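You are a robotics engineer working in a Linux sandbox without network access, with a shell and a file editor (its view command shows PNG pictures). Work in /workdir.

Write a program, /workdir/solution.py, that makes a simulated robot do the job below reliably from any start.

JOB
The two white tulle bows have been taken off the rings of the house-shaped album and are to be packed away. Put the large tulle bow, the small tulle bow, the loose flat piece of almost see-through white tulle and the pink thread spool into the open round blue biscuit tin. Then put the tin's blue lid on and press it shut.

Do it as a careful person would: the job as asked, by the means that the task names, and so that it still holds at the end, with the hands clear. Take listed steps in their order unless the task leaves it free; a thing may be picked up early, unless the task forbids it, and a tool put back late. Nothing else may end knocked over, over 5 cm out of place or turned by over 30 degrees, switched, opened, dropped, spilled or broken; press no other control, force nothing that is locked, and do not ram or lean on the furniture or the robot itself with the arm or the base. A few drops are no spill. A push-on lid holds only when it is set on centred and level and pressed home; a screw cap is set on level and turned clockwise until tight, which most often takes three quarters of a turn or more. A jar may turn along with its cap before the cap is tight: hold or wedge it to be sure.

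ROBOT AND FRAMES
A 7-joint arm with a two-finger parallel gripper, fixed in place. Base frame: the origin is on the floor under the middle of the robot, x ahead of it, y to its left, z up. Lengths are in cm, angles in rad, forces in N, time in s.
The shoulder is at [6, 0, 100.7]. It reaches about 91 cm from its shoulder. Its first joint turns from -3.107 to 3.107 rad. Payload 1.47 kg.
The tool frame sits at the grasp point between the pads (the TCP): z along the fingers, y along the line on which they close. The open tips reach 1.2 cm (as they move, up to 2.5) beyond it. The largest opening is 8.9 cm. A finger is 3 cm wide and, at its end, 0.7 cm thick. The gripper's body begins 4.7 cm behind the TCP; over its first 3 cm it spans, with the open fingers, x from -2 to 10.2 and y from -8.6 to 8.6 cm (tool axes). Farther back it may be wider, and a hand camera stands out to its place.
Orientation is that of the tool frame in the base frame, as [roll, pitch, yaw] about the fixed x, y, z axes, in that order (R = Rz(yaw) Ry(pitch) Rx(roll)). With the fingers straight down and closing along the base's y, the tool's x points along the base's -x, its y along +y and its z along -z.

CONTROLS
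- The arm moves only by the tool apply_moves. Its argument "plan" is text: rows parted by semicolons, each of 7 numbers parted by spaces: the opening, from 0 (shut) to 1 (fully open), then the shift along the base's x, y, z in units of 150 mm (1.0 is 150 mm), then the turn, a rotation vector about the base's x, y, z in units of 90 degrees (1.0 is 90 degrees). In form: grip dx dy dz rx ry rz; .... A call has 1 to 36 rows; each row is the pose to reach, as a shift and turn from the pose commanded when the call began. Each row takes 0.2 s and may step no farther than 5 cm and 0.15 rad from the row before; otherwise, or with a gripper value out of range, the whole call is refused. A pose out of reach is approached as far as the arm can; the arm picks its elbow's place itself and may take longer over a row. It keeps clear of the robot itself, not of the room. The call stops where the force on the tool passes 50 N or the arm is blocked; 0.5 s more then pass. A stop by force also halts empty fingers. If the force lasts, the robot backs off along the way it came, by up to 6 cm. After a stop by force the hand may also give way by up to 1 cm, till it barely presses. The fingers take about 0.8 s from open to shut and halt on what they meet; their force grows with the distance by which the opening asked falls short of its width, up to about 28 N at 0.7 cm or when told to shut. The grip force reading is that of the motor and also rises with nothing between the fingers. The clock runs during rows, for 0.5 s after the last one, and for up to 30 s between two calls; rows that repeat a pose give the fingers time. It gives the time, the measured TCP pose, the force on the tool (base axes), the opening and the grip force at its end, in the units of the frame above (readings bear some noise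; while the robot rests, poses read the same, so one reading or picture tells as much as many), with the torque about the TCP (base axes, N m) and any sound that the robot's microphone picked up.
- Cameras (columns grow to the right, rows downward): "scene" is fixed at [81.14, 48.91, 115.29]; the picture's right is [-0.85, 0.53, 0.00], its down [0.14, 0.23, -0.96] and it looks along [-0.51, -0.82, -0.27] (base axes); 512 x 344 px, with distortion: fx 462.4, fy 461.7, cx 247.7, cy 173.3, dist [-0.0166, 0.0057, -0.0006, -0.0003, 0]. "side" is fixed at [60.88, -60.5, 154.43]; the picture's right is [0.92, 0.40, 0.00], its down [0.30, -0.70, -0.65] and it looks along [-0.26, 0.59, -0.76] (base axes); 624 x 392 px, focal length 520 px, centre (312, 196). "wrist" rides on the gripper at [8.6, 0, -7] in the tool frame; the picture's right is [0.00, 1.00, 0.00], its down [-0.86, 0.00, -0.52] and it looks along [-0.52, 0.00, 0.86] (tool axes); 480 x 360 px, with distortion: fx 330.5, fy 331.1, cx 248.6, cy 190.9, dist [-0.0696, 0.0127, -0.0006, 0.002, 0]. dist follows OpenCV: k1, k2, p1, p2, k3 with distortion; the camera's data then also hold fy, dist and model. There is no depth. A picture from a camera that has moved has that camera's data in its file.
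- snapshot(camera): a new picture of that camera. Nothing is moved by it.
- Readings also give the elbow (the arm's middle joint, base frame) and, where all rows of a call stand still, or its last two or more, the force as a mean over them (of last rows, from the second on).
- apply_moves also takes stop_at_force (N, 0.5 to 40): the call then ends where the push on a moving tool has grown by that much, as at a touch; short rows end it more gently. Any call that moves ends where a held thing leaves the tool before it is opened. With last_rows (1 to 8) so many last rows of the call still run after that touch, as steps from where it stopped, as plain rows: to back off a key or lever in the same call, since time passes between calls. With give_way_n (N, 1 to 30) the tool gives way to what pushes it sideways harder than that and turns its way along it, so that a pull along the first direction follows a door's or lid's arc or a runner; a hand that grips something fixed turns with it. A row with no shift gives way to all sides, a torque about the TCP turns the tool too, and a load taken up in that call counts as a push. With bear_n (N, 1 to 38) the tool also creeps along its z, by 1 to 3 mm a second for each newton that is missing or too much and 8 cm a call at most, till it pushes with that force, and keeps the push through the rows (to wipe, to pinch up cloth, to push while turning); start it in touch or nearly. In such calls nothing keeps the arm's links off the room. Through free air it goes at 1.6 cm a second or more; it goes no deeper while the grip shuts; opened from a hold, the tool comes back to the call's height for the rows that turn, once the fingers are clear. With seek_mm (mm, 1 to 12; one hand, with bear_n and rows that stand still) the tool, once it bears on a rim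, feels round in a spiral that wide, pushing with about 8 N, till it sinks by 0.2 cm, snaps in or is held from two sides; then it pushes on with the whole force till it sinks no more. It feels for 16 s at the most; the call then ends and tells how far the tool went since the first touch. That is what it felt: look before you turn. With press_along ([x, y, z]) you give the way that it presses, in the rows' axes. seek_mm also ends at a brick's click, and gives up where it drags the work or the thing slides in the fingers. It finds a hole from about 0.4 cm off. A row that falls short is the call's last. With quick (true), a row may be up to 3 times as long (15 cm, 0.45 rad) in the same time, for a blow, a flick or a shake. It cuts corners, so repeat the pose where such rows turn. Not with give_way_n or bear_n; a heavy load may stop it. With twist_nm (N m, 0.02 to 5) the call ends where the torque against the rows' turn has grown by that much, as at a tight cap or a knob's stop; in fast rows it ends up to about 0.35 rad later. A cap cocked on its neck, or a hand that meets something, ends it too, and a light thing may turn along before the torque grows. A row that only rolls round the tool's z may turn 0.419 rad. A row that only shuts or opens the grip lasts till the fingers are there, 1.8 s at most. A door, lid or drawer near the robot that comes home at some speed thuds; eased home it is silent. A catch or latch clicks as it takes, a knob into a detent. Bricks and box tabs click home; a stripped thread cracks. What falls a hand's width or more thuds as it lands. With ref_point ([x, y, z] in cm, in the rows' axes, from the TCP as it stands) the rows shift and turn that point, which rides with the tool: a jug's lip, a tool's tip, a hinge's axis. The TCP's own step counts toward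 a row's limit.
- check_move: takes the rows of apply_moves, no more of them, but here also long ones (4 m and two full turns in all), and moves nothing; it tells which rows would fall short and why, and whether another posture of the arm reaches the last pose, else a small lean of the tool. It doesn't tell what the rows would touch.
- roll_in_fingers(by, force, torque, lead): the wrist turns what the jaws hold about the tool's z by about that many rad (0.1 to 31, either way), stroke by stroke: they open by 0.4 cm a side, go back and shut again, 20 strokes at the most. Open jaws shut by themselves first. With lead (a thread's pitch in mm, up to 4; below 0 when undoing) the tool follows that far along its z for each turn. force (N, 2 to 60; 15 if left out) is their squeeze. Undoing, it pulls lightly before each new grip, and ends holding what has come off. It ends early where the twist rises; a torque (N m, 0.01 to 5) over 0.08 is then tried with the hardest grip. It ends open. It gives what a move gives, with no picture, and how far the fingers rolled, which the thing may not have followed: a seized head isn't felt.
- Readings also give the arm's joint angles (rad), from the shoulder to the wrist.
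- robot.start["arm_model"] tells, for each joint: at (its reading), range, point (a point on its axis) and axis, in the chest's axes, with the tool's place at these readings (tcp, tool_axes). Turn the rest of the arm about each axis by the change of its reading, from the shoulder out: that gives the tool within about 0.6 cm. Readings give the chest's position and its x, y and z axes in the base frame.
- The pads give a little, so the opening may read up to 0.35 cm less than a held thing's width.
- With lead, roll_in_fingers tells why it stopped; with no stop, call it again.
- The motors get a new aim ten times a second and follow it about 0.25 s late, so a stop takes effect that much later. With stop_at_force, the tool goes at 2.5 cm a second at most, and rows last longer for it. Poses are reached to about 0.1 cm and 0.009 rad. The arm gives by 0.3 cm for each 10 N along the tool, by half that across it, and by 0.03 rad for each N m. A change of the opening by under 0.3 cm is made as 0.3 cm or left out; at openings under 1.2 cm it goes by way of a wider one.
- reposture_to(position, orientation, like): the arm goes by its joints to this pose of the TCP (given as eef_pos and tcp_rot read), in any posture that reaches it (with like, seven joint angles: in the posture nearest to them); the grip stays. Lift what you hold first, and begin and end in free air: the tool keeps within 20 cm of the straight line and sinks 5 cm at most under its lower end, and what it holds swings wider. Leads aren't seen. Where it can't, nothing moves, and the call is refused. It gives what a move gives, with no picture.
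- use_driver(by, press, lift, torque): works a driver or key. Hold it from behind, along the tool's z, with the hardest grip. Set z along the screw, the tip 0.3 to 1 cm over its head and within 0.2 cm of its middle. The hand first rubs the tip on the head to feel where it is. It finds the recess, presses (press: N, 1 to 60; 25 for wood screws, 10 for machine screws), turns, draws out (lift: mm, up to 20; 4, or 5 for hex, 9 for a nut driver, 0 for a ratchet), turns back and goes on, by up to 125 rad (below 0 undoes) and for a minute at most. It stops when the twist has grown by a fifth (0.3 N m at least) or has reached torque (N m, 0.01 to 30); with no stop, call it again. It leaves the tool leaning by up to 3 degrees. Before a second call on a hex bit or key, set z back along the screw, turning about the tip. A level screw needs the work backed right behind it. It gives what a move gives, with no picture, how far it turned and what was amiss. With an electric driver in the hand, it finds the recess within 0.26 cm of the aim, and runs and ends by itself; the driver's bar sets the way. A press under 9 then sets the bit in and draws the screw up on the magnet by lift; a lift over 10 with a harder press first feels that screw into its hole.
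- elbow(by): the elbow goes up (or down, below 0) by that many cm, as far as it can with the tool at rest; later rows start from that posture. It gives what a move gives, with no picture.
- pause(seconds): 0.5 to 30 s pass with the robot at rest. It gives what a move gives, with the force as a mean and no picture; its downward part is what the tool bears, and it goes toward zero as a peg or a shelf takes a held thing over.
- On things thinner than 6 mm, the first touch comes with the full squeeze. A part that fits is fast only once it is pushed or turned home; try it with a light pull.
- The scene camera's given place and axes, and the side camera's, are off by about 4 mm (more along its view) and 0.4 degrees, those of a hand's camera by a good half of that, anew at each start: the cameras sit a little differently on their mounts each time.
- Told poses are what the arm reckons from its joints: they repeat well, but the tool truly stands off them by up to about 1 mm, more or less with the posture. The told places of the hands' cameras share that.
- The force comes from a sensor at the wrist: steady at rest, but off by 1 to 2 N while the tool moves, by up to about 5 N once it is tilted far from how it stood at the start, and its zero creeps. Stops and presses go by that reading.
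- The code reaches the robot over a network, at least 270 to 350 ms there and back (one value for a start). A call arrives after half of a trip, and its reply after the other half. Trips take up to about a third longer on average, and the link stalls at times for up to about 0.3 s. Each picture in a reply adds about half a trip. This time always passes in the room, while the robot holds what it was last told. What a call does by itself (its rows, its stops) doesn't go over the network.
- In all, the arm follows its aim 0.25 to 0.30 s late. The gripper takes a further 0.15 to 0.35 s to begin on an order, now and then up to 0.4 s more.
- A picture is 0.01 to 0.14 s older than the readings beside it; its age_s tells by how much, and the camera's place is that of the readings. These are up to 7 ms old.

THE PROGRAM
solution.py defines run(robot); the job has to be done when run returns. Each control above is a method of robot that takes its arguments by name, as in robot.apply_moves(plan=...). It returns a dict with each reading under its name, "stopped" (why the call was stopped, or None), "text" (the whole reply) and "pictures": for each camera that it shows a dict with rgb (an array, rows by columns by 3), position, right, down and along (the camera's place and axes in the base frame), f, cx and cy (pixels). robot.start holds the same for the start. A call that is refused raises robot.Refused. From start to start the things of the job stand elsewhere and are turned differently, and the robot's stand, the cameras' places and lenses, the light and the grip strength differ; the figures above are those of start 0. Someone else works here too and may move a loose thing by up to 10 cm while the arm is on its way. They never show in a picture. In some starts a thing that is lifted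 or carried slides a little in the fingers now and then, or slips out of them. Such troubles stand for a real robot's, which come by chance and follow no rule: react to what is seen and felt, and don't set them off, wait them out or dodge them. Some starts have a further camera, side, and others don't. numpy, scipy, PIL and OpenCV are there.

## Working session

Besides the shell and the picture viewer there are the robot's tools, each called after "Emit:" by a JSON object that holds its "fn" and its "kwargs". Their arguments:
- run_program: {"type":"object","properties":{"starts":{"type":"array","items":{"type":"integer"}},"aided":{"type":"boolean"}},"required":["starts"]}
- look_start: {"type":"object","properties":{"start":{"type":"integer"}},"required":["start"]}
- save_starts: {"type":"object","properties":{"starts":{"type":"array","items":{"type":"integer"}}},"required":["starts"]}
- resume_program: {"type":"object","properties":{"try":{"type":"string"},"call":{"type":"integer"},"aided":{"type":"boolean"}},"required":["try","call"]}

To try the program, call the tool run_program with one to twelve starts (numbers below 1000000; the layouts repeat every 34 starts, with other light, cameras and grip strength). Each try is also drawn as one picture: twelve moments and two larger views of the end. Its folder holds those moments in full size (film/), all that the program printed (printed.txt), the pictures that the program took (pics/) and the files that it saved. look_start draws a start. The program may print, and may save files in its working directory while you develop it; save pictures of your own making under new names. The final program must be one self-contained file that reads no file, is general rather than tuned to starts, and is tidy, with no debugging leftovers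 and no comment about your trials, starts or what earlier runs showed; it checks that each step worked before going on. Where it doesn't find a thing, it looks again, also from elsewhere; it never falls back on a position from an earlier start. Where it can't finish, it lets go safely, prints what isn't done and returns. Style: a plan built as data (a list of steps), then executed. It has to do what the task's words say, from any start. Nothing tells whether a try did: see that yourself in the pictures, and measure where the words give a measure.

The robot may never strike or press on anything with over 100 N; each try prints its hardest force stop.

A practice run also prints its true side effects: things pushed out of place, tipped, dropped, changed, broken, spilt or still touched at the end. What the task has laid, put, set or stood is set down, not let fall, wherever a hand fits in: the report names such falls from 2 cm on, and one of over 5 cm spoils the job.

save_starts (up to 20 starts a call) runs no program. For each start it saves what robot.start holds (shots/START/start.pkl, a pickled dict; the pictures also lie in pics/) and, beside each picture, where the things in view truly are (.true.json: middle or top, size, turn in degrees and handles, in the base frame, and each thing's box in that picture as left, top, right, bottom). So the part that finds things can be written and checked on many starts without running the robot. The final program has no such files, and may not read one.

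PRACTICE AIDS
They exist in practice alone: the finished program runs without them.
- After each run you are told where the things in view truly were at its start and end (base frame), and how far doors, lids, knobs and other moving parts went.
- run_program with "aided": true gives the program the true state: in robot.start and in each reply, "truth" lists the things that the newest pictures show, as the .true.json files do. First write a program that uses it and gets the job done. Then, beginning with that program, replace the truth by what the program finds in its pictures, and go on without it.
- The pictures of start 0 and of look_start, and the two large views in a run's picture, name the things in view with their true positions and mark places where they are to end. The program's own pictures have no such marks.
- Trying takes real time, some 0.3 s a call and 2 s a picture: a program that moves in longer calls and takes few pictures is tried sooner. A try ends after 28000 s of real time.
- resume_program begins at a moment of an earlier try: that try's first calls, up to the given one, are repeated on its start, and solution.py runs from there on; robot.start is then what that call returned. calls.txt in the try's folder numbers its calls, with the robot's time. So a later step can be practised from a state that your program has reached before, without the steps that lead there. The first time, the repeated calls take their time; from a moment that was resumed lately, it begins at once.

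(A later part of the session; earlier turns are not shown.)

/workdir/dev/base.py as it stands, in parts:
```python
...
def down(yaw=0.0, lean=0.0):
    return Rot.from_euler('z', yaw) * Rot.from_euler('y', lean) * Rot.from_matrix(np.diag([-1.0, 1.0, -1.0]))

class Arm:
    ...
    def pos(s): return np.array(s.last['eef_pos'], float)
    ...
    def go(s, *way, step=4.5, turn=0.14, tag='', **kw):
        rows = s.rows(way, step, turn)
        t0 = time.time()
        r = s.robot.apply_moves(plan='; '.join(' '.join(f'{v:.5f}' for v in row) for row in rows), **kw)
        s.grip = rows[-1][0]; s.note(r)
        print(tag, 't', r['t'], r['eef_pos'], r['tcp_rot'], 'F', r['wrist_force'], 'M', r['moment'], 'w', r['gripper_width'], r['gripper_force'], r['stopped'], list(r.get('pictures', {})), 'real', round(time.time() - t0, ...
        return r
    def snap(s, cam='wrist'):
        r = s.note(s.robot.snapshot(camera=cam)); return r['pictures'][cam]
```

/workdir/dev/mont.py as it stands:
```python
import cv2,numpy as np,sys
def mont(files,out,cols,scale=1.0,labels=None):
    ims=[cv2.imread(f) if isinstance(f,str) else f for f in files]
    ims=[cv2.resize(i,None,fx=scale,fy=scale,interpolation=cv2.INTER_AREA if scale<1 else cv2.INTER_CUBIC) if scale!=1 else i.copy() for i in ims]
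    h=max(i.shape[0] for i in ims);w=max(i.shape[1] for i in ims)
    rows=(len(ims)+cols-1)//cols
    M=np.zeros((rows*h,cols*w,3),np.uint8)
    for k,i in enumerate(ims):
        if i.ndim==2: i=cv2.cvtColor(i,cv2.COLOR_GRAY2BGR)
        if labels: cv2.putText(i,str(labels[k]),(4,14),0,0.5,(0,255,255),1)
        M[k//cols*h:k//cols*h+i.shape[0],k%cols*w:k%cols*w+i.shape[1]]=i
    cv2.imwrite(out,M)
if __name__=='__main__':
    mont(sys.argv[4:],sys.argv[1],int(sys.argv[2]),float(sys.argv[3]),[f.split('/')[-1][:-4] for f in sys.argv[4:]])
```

View /workdir/runs/003_start1/film.png

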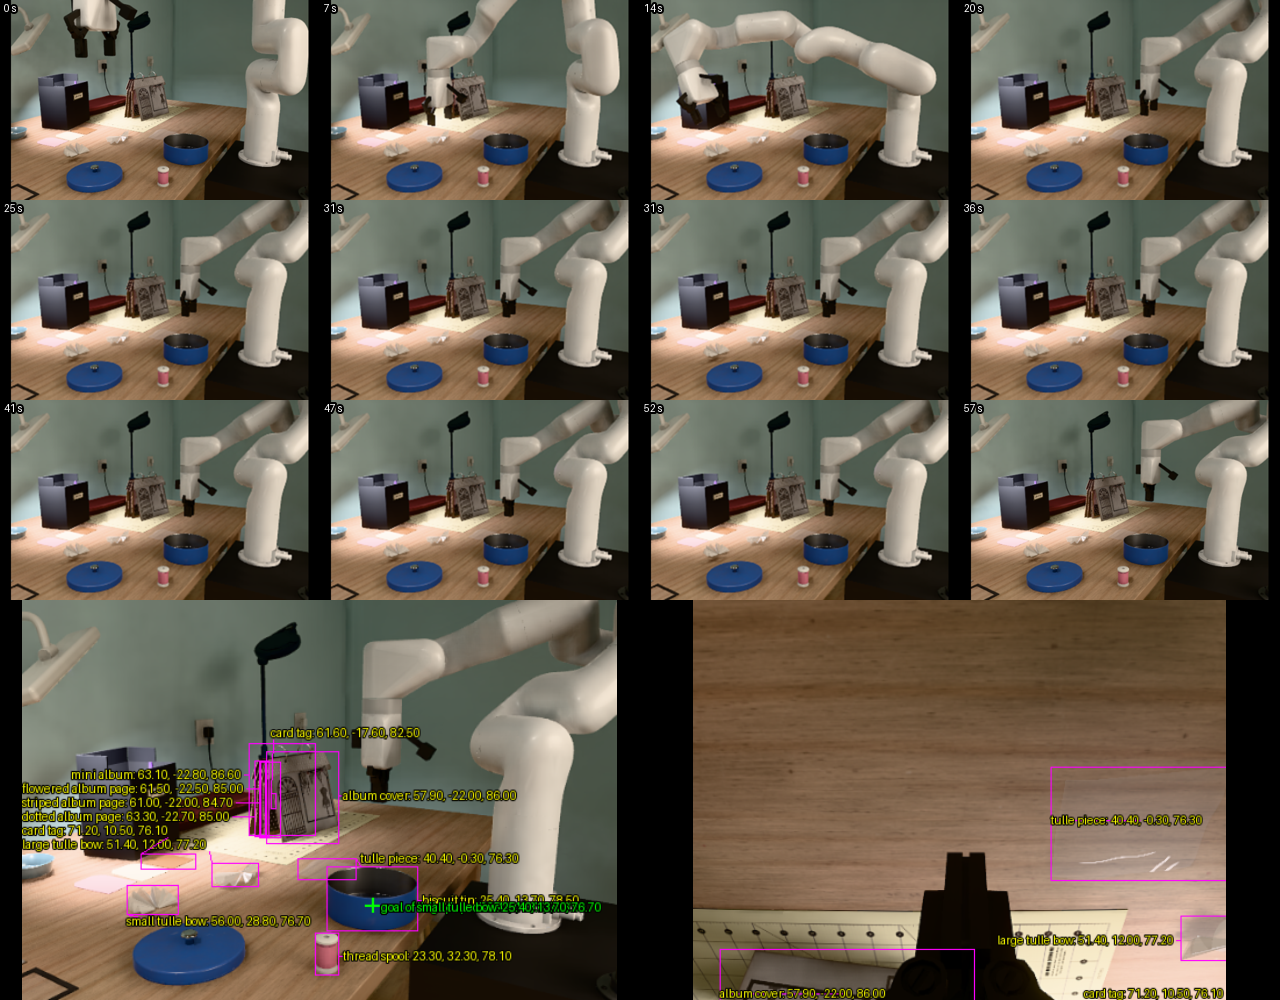

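```bash
cd /workdir; python3 dev/mont.py dev/m.png 3 1.3 runs/003_start1/pics/0{02,04,07,09,14,16}_wrist.png
```

```text
(no output)
```

View /workdir/dev/m.png

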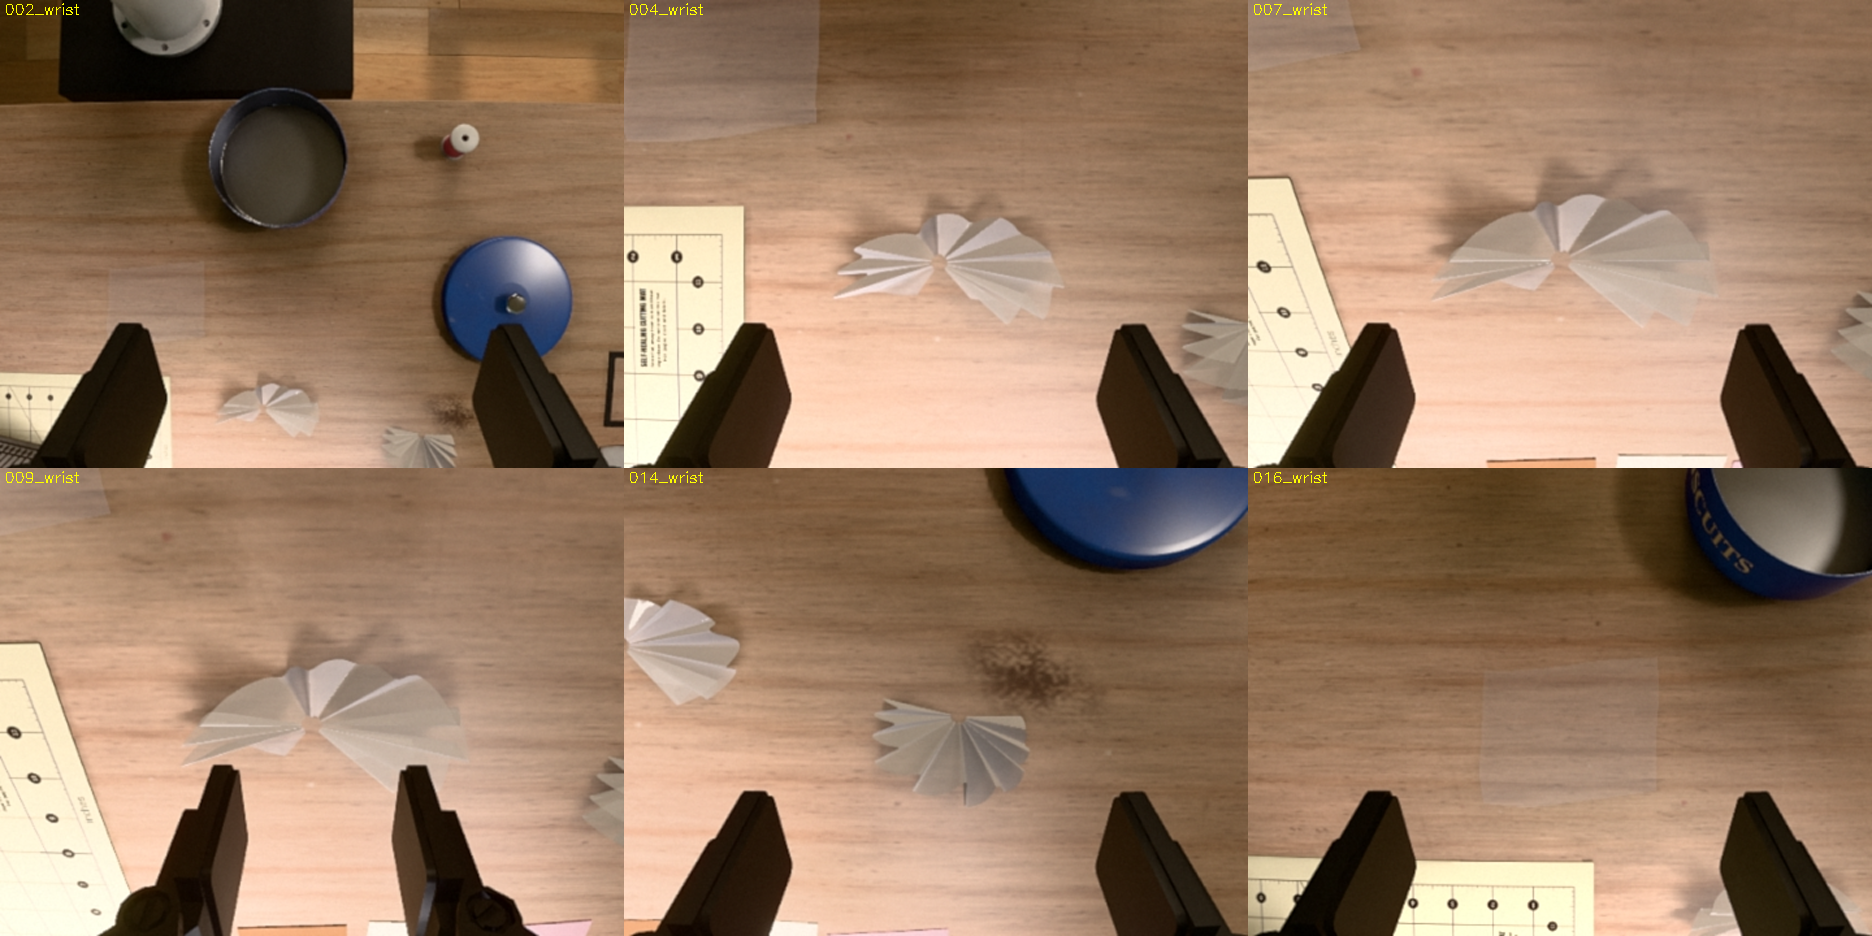

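```bash
cd /workdir; sed -i "s/r\['stopped'\], list(r.get('pictures', {})), 'real', round(time.time() - t0, 1))/(r['stopped'] or '')[:70], [l for l in r['text'].split('\\\\n') if any(w in l for w in ('sound','hardest','heard','click','bear'))], 'real', round(time.time() - t0, 1))/" dev/base.py
cat > dev/e2.py <<'E'
TAB=76.0
def show(a,*names):
    for n in names:
        t=a.truth[n]; print('   ',n,{k:v for k,v in t.items() if k in('centre','top_z','corners','tilt','foot_top_z','lies_open')})
def run(robot):
    a = Arm(robot)
    T = a.truth
    a.go(([38, 18, 112], down(0), 1)); a.snap()
    tin=np.array(T['biscuit tin']['centre'][:2])
    for name,yaw,off in (('large tulle bow',-np.pi/2,[2,0]),('small tulle bow',-np.pi/2,[1,0])):
        b = np.array(T[name]['centre'])
        a.go(([b[0], b[1], 90], down(yaw), .72)); a.snap()
        a.go(([b[0], b[1], TAB+2.7], None, None),step=2.5)
        a.go((None,None,0),(None,None,0),tag='shut'); a.snap(); show(a,name)
        a.go(([b[0], b[1], 92], None, None),step=3); a.snap(); a.snap('side'); show(a,name)
        p=tin+off
        a.go(([*p, 92], None, None)); a.snap()
        a.go(([*p, TAB+3.2], None, None),step=2,stop_at_force=4,tag='lower'); show(a,name)
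        a.go((None,None,.4),(None,None,.4),tag='open'); a.snap()
        a.go(([*p, 92], None, None),step=3); a.snap(); show(a,name)
    name='tulle piece'
    b = np.array(T[name]['centre'])
    a.go(([b[0], b[1], 90], down(-.5), .5)); a.snap()
    a.go(([b[0], b[1], 80], None, None))
    a.go(([b[0], b[1], 77], None, None),step=1,stop_at_force=3,tag='touch'); a.snap()
    r=a.go((None,None,.5),(None,None,.5),(None,None,0),(None,None,0),bear_n=5,tag='pinch'); print(r['text']); a.snap(); show(a,name)
    a.go(([b[0], b[1], 94], None, None),step=3); a.snap(); a.snap('side'); show(a,name)
    p=tin+[1.5,0]
    a.go(([*p, 94], down(-np.pi/2), None)); a.snap()
    a.go(([*p, TAB+3.6], None, None),step=2,stop_at_force=4,tag='lower'); show(a,name)
    a.go((None,None,.4),(None,None,.4),tag='open'); a.snap()
    a.go(([*p, 92], None, None),step=3); a.snap(); show(a,name,'large tulle bow','small tulle bow')
E
cat dev/base.py dev/e2.py > solution.py
```

```text
(no output)
```

Emit:
{"fn": "run_program", "kwargs": {"starts": [1], "aided": true}}

```text
start 1: the program ran to its end; ended at 88 s after 49 calls; force stops 0; side effects: none; picture: runs/004_start1/film.png
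truly, at the start (base frame, cm): tulle piece middle [40.4, -0.3, 76.3], its own corners [[35.8, 5.1, 76.0], [36.6, -5.6, 76.0], [44.8, -5.6, 76.0], [44.0, 5.1, 76.0]], 100% lying open; biscuit tin middle [25.4, 13.7, 78.5], turned 21.0 degrees; thread spool middle [23.3, 32.3, 78.1], turned -77.0 degrees; large tulle bow middle [51.4, 12.0, 77.2], its own corners [[53.1, 6.4, 77.7], [49.1, 12.9, 76.4], [54.1, 15.5, 77.3], [52.6, 17.7, 78.1]], 49% lying open; small tulle bow middle [56.0, 28.8, 76.7], its own corners [[57.9, 30.8, 79.1], [58.2, 28.7, 78.8], [57.6, 26.4, 78.4], [57.3, 32.0, 78.7]], 35% lying open; lid middle [40.0, 38.0, 77.7], turned -90.0 degrees; window frame middle [50.4, 55.5, 76.1], turned -93.0 degrees; window backing middle [61.2, 55.5, 76.1], turned -88.0 degrees
truly, at the end (base frame, cm): tulle piece middle [26.1, 13.4, 78.8], its own corners [[28.0, 19.6, 81.1], [20.9, 14.6, 78.8], [24.4, 7.4, 76.8], [31.3, 13.1, 77.5]], 82% lying open; biscuit tin middle [25.4, 13.7, 78.5], turned 21.0 degrees; thread spool middle [23.3, 32.3, 78.1], turned -77.0 degrees; large tulle bow middle [27.1, 14.3, 77.0], its own corners [[29.1, 8.8, 76.4], [24.7, 15.3, 76.9], [28.8, 18.3, 77.5], [25.8, 18.8, 80.0]], 44% lying open; small tulle bow middle [22.3, 13.3, 77.2], its own corners [[19.6, 14.7, 77.2], [19.9, 13.6, 77.8], [19.4, 12.6, 77.7], [20.7, 16.6, 76.4]], 34% lying open; lid middle [40.0, 38.0, 77.7], turned -90.0 degrees
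truly, parts that move: desk lamp head turns from 0 (shut) to 50 (open) degrees: 0 at the start, 0 to 0 on the way, 0 at the end; large tulle bow knot turns from 0 (shut) to 188 (open) degrees: 0 at the start, 0 to 0 on the way, 0 at the end; album cover turns from 0 (shut) to 255 (open) degrees: 24.8 at the start, 24.8 to 24.8 on the way, 24.8 at the end; striped album page turns from 0 (shut) to 255 (open) degrees: 9.2 at the start, 9.2 to 9.2 on the way, 9.2 at the end; flowered album page turns from 0 (shut) to 255 (open) degrees: 9.6 at the start, 9.6 to 9.6 on the way, 9.6 at the end; dotted album page turns from 0 (shut) to 255 (open) degrees: 2.8 at the start, 2.8 to 2.8 on the way, 2.8 at the end
] [3.141, -0.002, 2.639] F [0.2, -0.1, 0.2] M [0.01, 0.01, 0.0] w 4.41 0.1  [] real 1.0
touch t 63.5 [40.45, -0.32, 78.5] [3.141, 0.0, 2.639] F [-0.2, -0.4, 1.7] M [0.04, 0.03, 0.0] w 4.41 0.6 stopped in row 4: the force on the tool changed by as much as was aske [] real 2.4
pinch t 70.5 [40.48, -0.28, 78.6] [3.14, 0.003, 2.637] F [-0.3, -0.9, 5.0] M [0.01, 0.04, 0.0] w 0.21 8.9  [] real 16.0
t: 70.5
eef_pos: [40.48, -0.28, 78.6]
tcp_rot: [3.14, 0.003, 2.637]
wrist_force: [-0.3, -0.9, 5.0]
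mean force: [-0.33, -0.59, 5.13]
moment: [0.01, 0.04, 0.0]
gripper_width: 0.21
gripper_force: 8.9
joint angles: [0.752, -0.047, -0.773, 2.702, -0.073, 0.471, -2.592]
elbow: [10.21, -1.08, 130.1]
joints allow a turn about the tool's z of: [5.585, -0.349]
chest position: [-0.02, -0.01, 100.69]
chest axes: [[1.0, 0.0, 0.0001], [0.0, 1.0, 0.0], [-0.0001, 0.0, 1.0]]
    tulle piece {'centre': [40.5, -0.3, 76.5], 'corners': [[45.9, -4.0, 76.0], [42.8, 3.3, 76.2], [34.9, 3.3, 76.9], [37.9, -3.8, 76.1]], 'top_z': 78.5, 'lies_open': 0.66}
 t 73.0 [40.28, -0.29, 93.81] [-3.141, 0.002, 2.639] F [0.1, -0.1, -0.2] M [0.02, 0.02, 0.0] w 0.21 9.4  [] real 6.1
    tulle piece {'centre': [40.3, -0.2, 90.9], 'corners': [[45.1, -2.0, 92.4], [34.8, 3.4, 91.9], [34.8, 3.4, 91.9], [45.7, -3.6, 90.3]], 'top_z': 93.5, 'lies_open': 0.51}
 t 76.5 [26.93, 13.68, 94.0] [3.14, 0.002, 1.571] F [-0.2, 0.0, -0.2] M [0.02, -0.03, 0.01] w 0.21 8.6  [] real 7.4
lower t 83.6 [26.86, 13.67, 79.61] [-3.14, -0.003, 1.571] F [-0.1, 0.0, 0.0] M [0.0, -0.02, 0.01] w 0.21 8.4  [] real 31.5
    tulle piece {'centre': [26.9, 13.5, 77.6], 'corners': [[31.1, 13.2, 76.6], [27.7, 19.5, 79.6], [23.2, 14.0, 79.1], [26.4, 7.3, 76.5]], 'top_z': 79.6, 'lies_open': 0.64}
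open t 85.5 [26.85, 13.67, 79.62] [3.141, -0.003, 1.571] F [-0.1, -0.1, 0.0] M [0.01, -0.01, 0.0] w 3.55 0.1  [] real 12.8
 t 87.8 [26.94, 13.73, 92.03] [3.14, -0.004, 1.571] F [-0.1, 0.0, -0.1] M [-0.01, -0.01, 0.0] w 3.59 0.0  [] real 6.5
    tulle piece {'centre': [26.1, 13.4, 78.8], 'corners': [[31.3, 13.1, 77.5], [28.0, 19.6, 81.1], [20.9, 14.6, 78.8], [24.4, 7.4, 76.8]], 'top_z': 81.8, 'lies_open': 0.82}
    large tulle bow {'centre': [27.1, 14.3, 77.0], 'corners': [[29.9, 18.3, 79.0], [25.2, 18.6, 78.3], [26.9, 10.0, 76.6], [29.1, 8.8, 76.4]], 'top_z': 80.0, 'lies_open': 0.44}
    small tulle bow {'centre': [22.3, 13.3, 77.2], 'corners': [[25.0, 15.5, 78.1], [21.8, 17.1, 77.5], [19.5, 11.7, 78.0], [22.2, 9.5, 77.4]], 'top_z': 79.3, 'lies_open': 0.34}
```

```bash
cd /workdir; head -32 runs/004_start1/printed.txt | cut -c1-250; ls runs/004_start1/pics/*.png | tr '\n' ' ' | sed 's#runs/004_start1/pics/##g'; python3 dev/mont.py dev/m.png 5 0.8 $(ls runs/004_start1/pics/*_wrist.png | tail -n +3)
```

```text
 t 1.9 [37.96, 17.99, 112.04] [3.14, 0.002, 3.14] F [0.0, -0.2, 0.0] M [0.03, 0.0, 0.0] w 8.87 0.2  [] real 1.5
 t 5.7 [51.47, 11.99, 89.99] [3.14, 0.0, 1.569] F [0.0, 0.1, -0.1] M [-0.03, 0.0, 0.01] w 6.4 0.0  [] real 2.3
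 t 8.0 [51.33, 12.04, 78.68] [-3.142, 0.0, 1.573] F [0.2, 0.0, 0.1] M [0.0, 0.01, 0.0] w 6.4 0.1  [] real 1.3
shut t 14.1 [51.32, 12.01, 78.68] [-3.14, 0.0, 1.573] F [-0.1, 0.1, -0.1] M [-0.01, -0.01, 0.01] w 0.15 7.0  [] real 44.9
    large tulle bow {'centre': [51.3, 12.9, 78.3], 'corners': [[53.4, 18.4, 78.7], [51.1, 18.5, 77.8], [51.3, 6.9, 79.1], [51.3, 6.9, 79.1]], 'top_z': 80.1, 'lies_open': 0.26}
 t 16.4 [51.43, 12.06, 91.95] [-3.142, 0.0, 1.573] F [-0.1, -0.1, -0.2] M [0.01, -0.02, 0.0] w 0.15 8.0  [] real 20.8
    large tulle bow {'centre': [51.4, 12.9, 91.6], 'corners': [[53.5, 18.5, 92.0], [51.2, 18.6, 91.2], [51.4, 6.9, 92.5], [51.4, 6.9, 92.5]], 'top_z': 93.5, 'lies_open': 0.26}
 t 19.6 [27.4, 13.66, 92.06] [3.14, 0.0, 1.573] F [-0.1, 0.0, -0.2] M [0.0, -0.02, 0.0] w 0.15 7.4  [] real 27.2
lower t 26.1 [27.43, 13.67, 79.22] [-3.14, 0.0, 1.573] F [0.1, -0.3, 0.0] M [0.04, 0.01, 0.0] w 0.15 7.4  [] real 59.6
    large tulle bow {'centre': [27.3, 14.5, 78.9], 'corners': [[30.2, 17.9, 79.3], [26.3, 20.0, 79.0], [27.4, 8.5, 79.7], [27.4, 8.5, 79.7]], 'top_z': 81.3, 'lies_open': 0.3}
open t 27.8 [27.41, 13.65, 79.2] [-3.14, 0.0, 1.573] F [0.2, -0.1, 0.1] M [0.01, 0.03, 0.01] w 3.55 0.0  [] real 12.1
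 t 30.2 [27.44, 13.73, 92.0] [-3.142, -0.002, 1.573] F [-0.1, 0.0, -0.1] M [0.0, -0.02, -0.01] w 3.55 0.1  [] real 4.6
    large tulle bow {'centre': [26.9, 13.8, 77.1], 'corners': [[29.9, 18.3, 77.8], [26.5, 17.6, 78.8], [26.7, 9.6, 76.6], [29.0, 8.4, 76.4]], 'top_z': 80.7, 'lies_open': 0.41}
 t 33.1 [56.0, 28.84, 89.99] [-3.136, 0.002, 1.571] F [0.0, 0.0, 0.0] M [-0.01, -0.01, 0.0] w 6.37 0.1  [] real 1.7
 t 35.5 [56.0, 28.77, 78.69] [-3.14, 0.0, 1.573] F [-0.1, -0.1, -0.3] M [0.01, -0.02, 0.01] w 6.37 0.1  [] real 3.2
shut t 38.4 [55.98, 28.76, 78.71] [-3.14, 0.0, 1.573] F [0.0, -0.1, -0.3] M [0.01, -0.01, 0.0] w 0.21 16.7  [] real 47.5
    small tulle bow {'centre': [55.9, 28.1, 77.4], 'corners': [[56.7, 31.1, 78.1], [55.4, 31.7, 77.3], [54.9, 24.2, 76.6], [56.4, 23.8, 77.8]], 'top_z': 80.5, 'lies_open': 0.12}
 t 40.8 [55.93, 28.8, 91.96] [-3.138, 0.0, 1.571] F [0.2, -0.1, -0.6] M [0.01, 0.02, 0.0] w 0.21 17.4  [] real 69.3
    small tulle bow {'centre': [55.9, 28.1, 90.7], 'corners': [[56.7, 31.1, 91.4], [55.4, 31.7, 90.5], [54.9, 24.3, 89.9], [56.4, 23.9, 91.1]], 'top_z': 93.7, 'lies_open': 0.12}
 t 45.0 [26.5, 13.77, 92.09] [-3.14, 0.0, 1.573] F [0.2, 0.1, 0.0] M [0.0, 0.02, 0.0] w 0.21 17.3  [] real 102.2
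lower t 51.5 [26.38, 13.67, 79.18] [-3.14, 0.0, 1.573] F [0.2, 0.0, 0.2] M [0.0, 0.03, 0.0] w 0.21 17.0  [] real 197.8
    small tulle bow {'centre': [26.3, 13.0, 77.9], 'corners': [[27.1, 16.3, 77.1], [25.9, 16.6, 77.8], [25.3, 9.1, 77.1], [26.8, 8.7, 78.3]], 'top_z': 81.0, 'lies_open': 0.13}
open t 54.2 [26.39, 13.68, 79.12] [-3.14, 0.0, 1.573] F [0.0, 0.2, 0.4] M [-0.03, 0.0, 0.01] w 3.59 0.0  [] real 41.8
 t 56.6 [26.38, 13.65, 92.05] [-3.141, 0.0, 1.573] F [0.1, 0.0, 0.1] M [0.0, 0.01, 0.0] w 3.59 0.1  [] real 18.8
    small tulle bow {'centre': [25.5, 13.5, 77.5], 'corners': [[27.6, 16.3, 78.6], [24.2, 17.1, 77.6], [23.4, 10.4, 78.2], [26.2, 9.7, 77.2]], 'top_z': 79.4, 'lies_open': 0.34}
 t 59.7 [40.44, -0.3, 89.91] [3.141, 0.0, 2.641] F [-0.1, 0.4, -0.1] M [-0.07, -0.01, 0.0] w 4.41 0.1  [] real 1.6
 t 61.6 [40.35, -0.25, 80.08] [3.141, -0.002, 2.639] F [0.2, -0.1, 0.2] M [0.01, 0.01, 0.0] w 4.41 0.1  [] real 1.0
touch t 63.5 [40.45, -0.32, 78.5] [3.141, 0.0, 2.639] F [-0.2, -0.4, 1.7] M [0.04, 0.03, 0.0] w 4.41 0.6 stopped in row 4: the force on the tool changed by as much as was aske [] real 2.4
pinch t 70.5 [40.48, -0.28, 78.6] [3.14, 0.003, 2.637] F [-0.3, -0.9, 5.0] M [0.01, 0.04, 0.0] w 0.21 8.9  [] real 16.0
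t: 70.5
eef_pos: [40.48, -0.28, 78.6]
tcp_rot: [3.14, 0.003, 2.637]
000_scene.png 000_side.png 000_wrist.png 002_wrist.png 005_wrist.png 009_wrist.png 011_wrist.png 012_side.png 015_wrist.png 019_wrist.png 021_wrist.png 024_wrist.png 028_wrist.png 030_wrist.png 031_side.png 034_wrist.png 038_wrist.png 041_wrist.png 043_wrist.png 047_wrist.png 050_wrist.png 052_wrist.png 053_side.png 056_wrist.png 060_wrist.png 062_wrist.png 
```

View /workdir/dev/m.png

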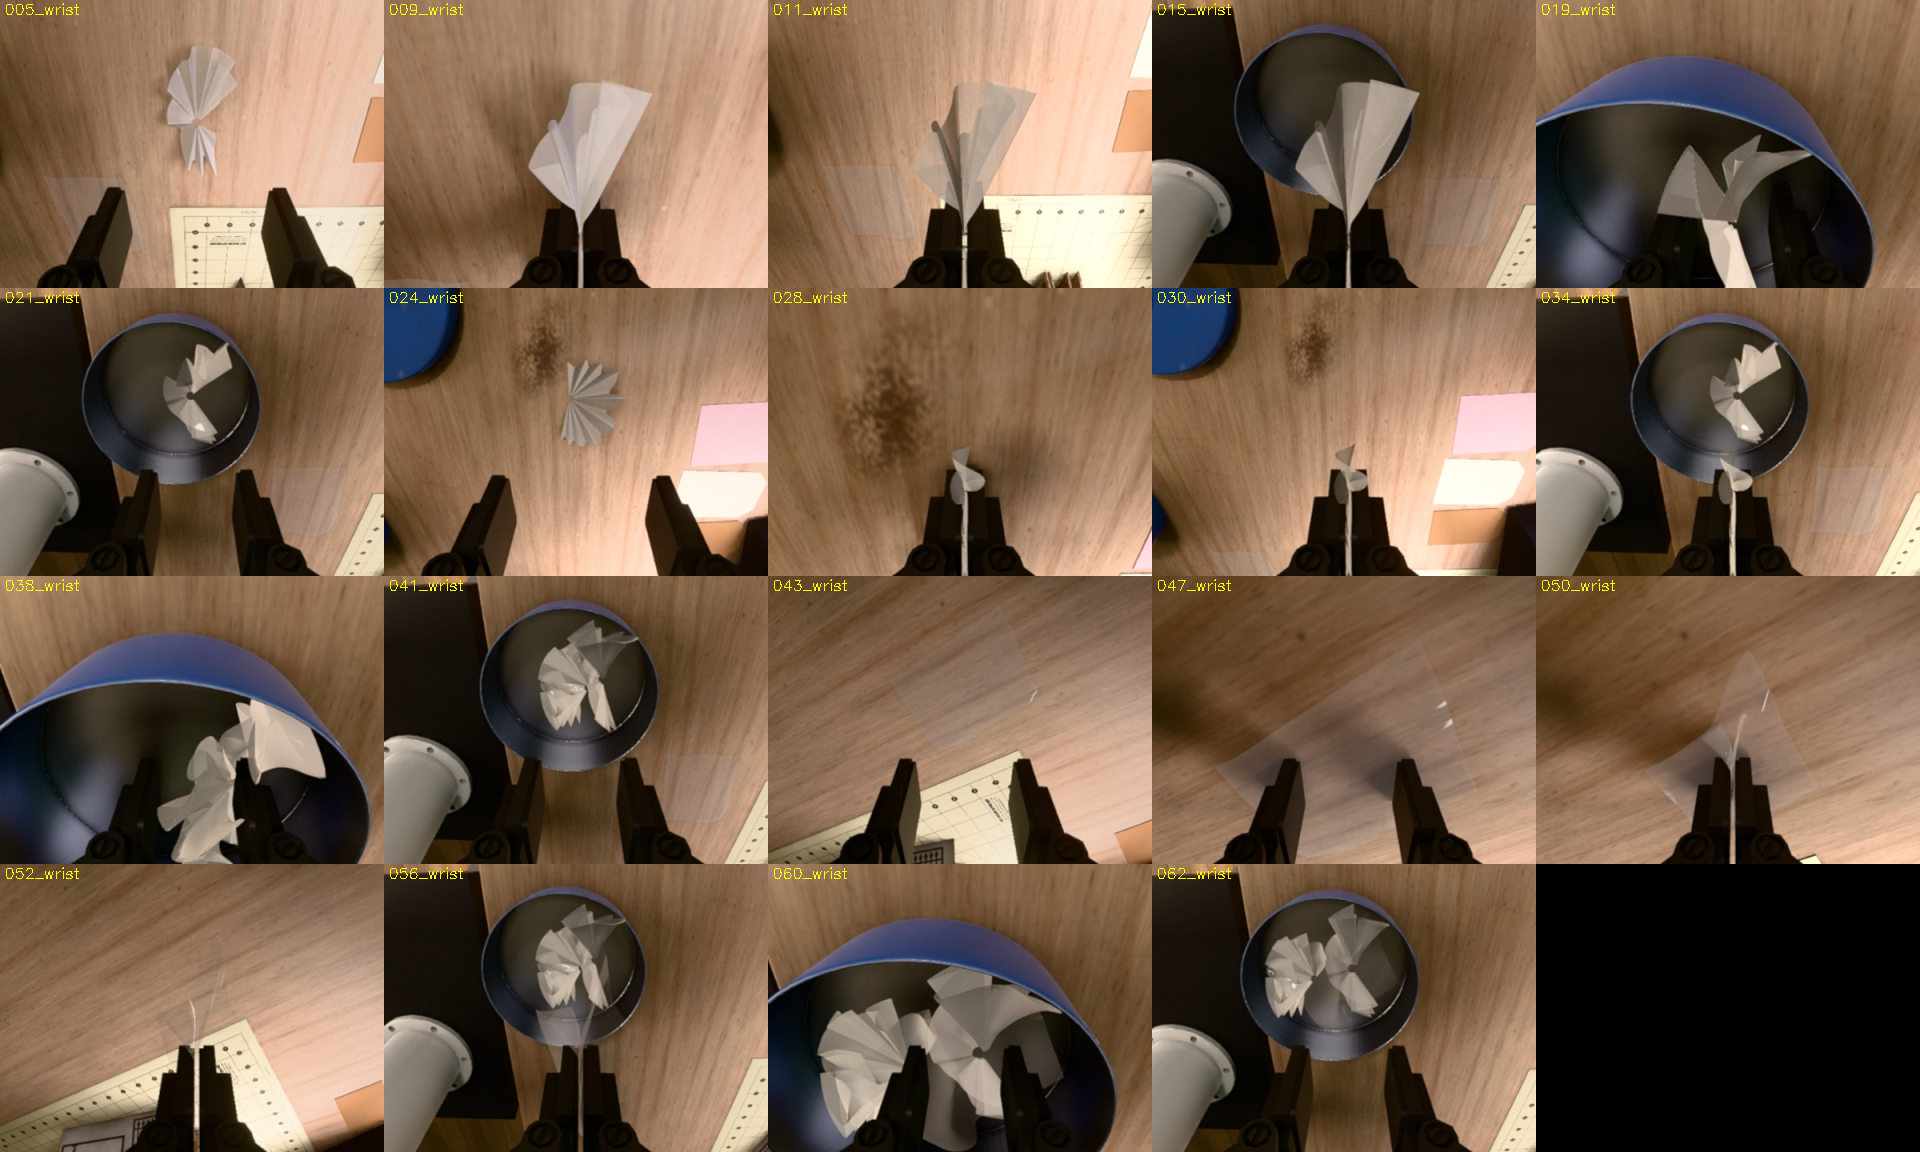

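```bash
cd /workdir; cat > dev/e3.py <<'E'
TAB=76.0
def show(a,*names):
    for n in names:
        t=a.truth[n]; print('   ',n,{k:v for k,v in t.items() if k in('centre','top_z','corners','tilt','foot_top_z','lies_open')})
def run(robot):
    a = Arm(robot)
    T = a.truth
    a.go(([38, 20, 112], down(0), 1)); a.snap()
    tin=np.array(T['biscuit tin']['centre'][:2])
    off={25.4:0.0,37.9:0.3,31.7:0.55}[tin[0]]
    b = np.array(T['thread spool']['centre'])
    a.go(([b[0], b[1], 88], down(0), .6)); a.snap()
    a.go(([b[0], b[1], 80], None, None),step=2.5)
    a.go((None,None,0),(None,None,0),tag='shut'); a.snap()
    a.go(([b[0], b[1], 90], None, None),([*tin, 90], down(-.3), None)); a.snap()
    a.go(([*tin, 81], None, None))
    a.go(([*tin, 79], None, None),step=.5,stop_at_force=3,tag='lower'); show(a,'thread spool')
    a.go((None,None,.45),(None,None,.45),tag='open'); a.snap()
    a.go(([*tin, 90], None, None),step=3); a.snap(); show(a,'thread spool')
    b = np.array(T['lid']['centre'])
    a.go(([b[0]-12, b[1], 88], down(0), .6)); a.go(([b[0]-12, b[1], 79.5], down(0,-.3), .6)); a.snap()
    a.go(([b[0]-12, b[1], 88], down(0), .6),([b[0], b[1], 88], down(0), .5)); a.snap()
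    a.go(([b[0], b[1], 82], None, None))
    a.go(([b[0], b[1], 78], None, None),step=.5,stop_at_force=3,tag='touch lid'); a.snap()
    a.go((a.pos+[0,0,.25], None, None))
    a.go((None,None,0),(None,None,0),tag='shut'); a.snap(); show(a,'lid')
    z=a.pos[2]
    a.go(([b[0], b[1], 94], None, None),step=3); a.snap(); show(a,'lid')
    p=tin+[off,0]
    a.go(([*p, z+6.5], None, None)); a.snap(); a.snap('side'); show(a,'lid')
    r=a.go(([*p, z+2], None, None),step=.5,stop_at_force=3,tag='set'); a.snap(); show(a,'lid','biscuit tin')
    for f in (6,12,20,30,38):
        r=a.go(*[(None,None,None)]*6,bear_n=f,tag=f'press{f}'); print([l for l in r['text'].split('\n')[8:] if not l.startswith(('chest','joint','elbow'))]); a.snap(); show(a,'lid','biscuit tin')
    a.go((a.pos+[0,0,1.0], None, .5),(None,None,.5),tag='open'); 
    a.go((a.pos+[0,0,10], None, None)); a.snap(); show(a,'lid','biscuit tin')
E
cat dev/base.py dev/e3.py > solution.py
```

```text
(no output)
```

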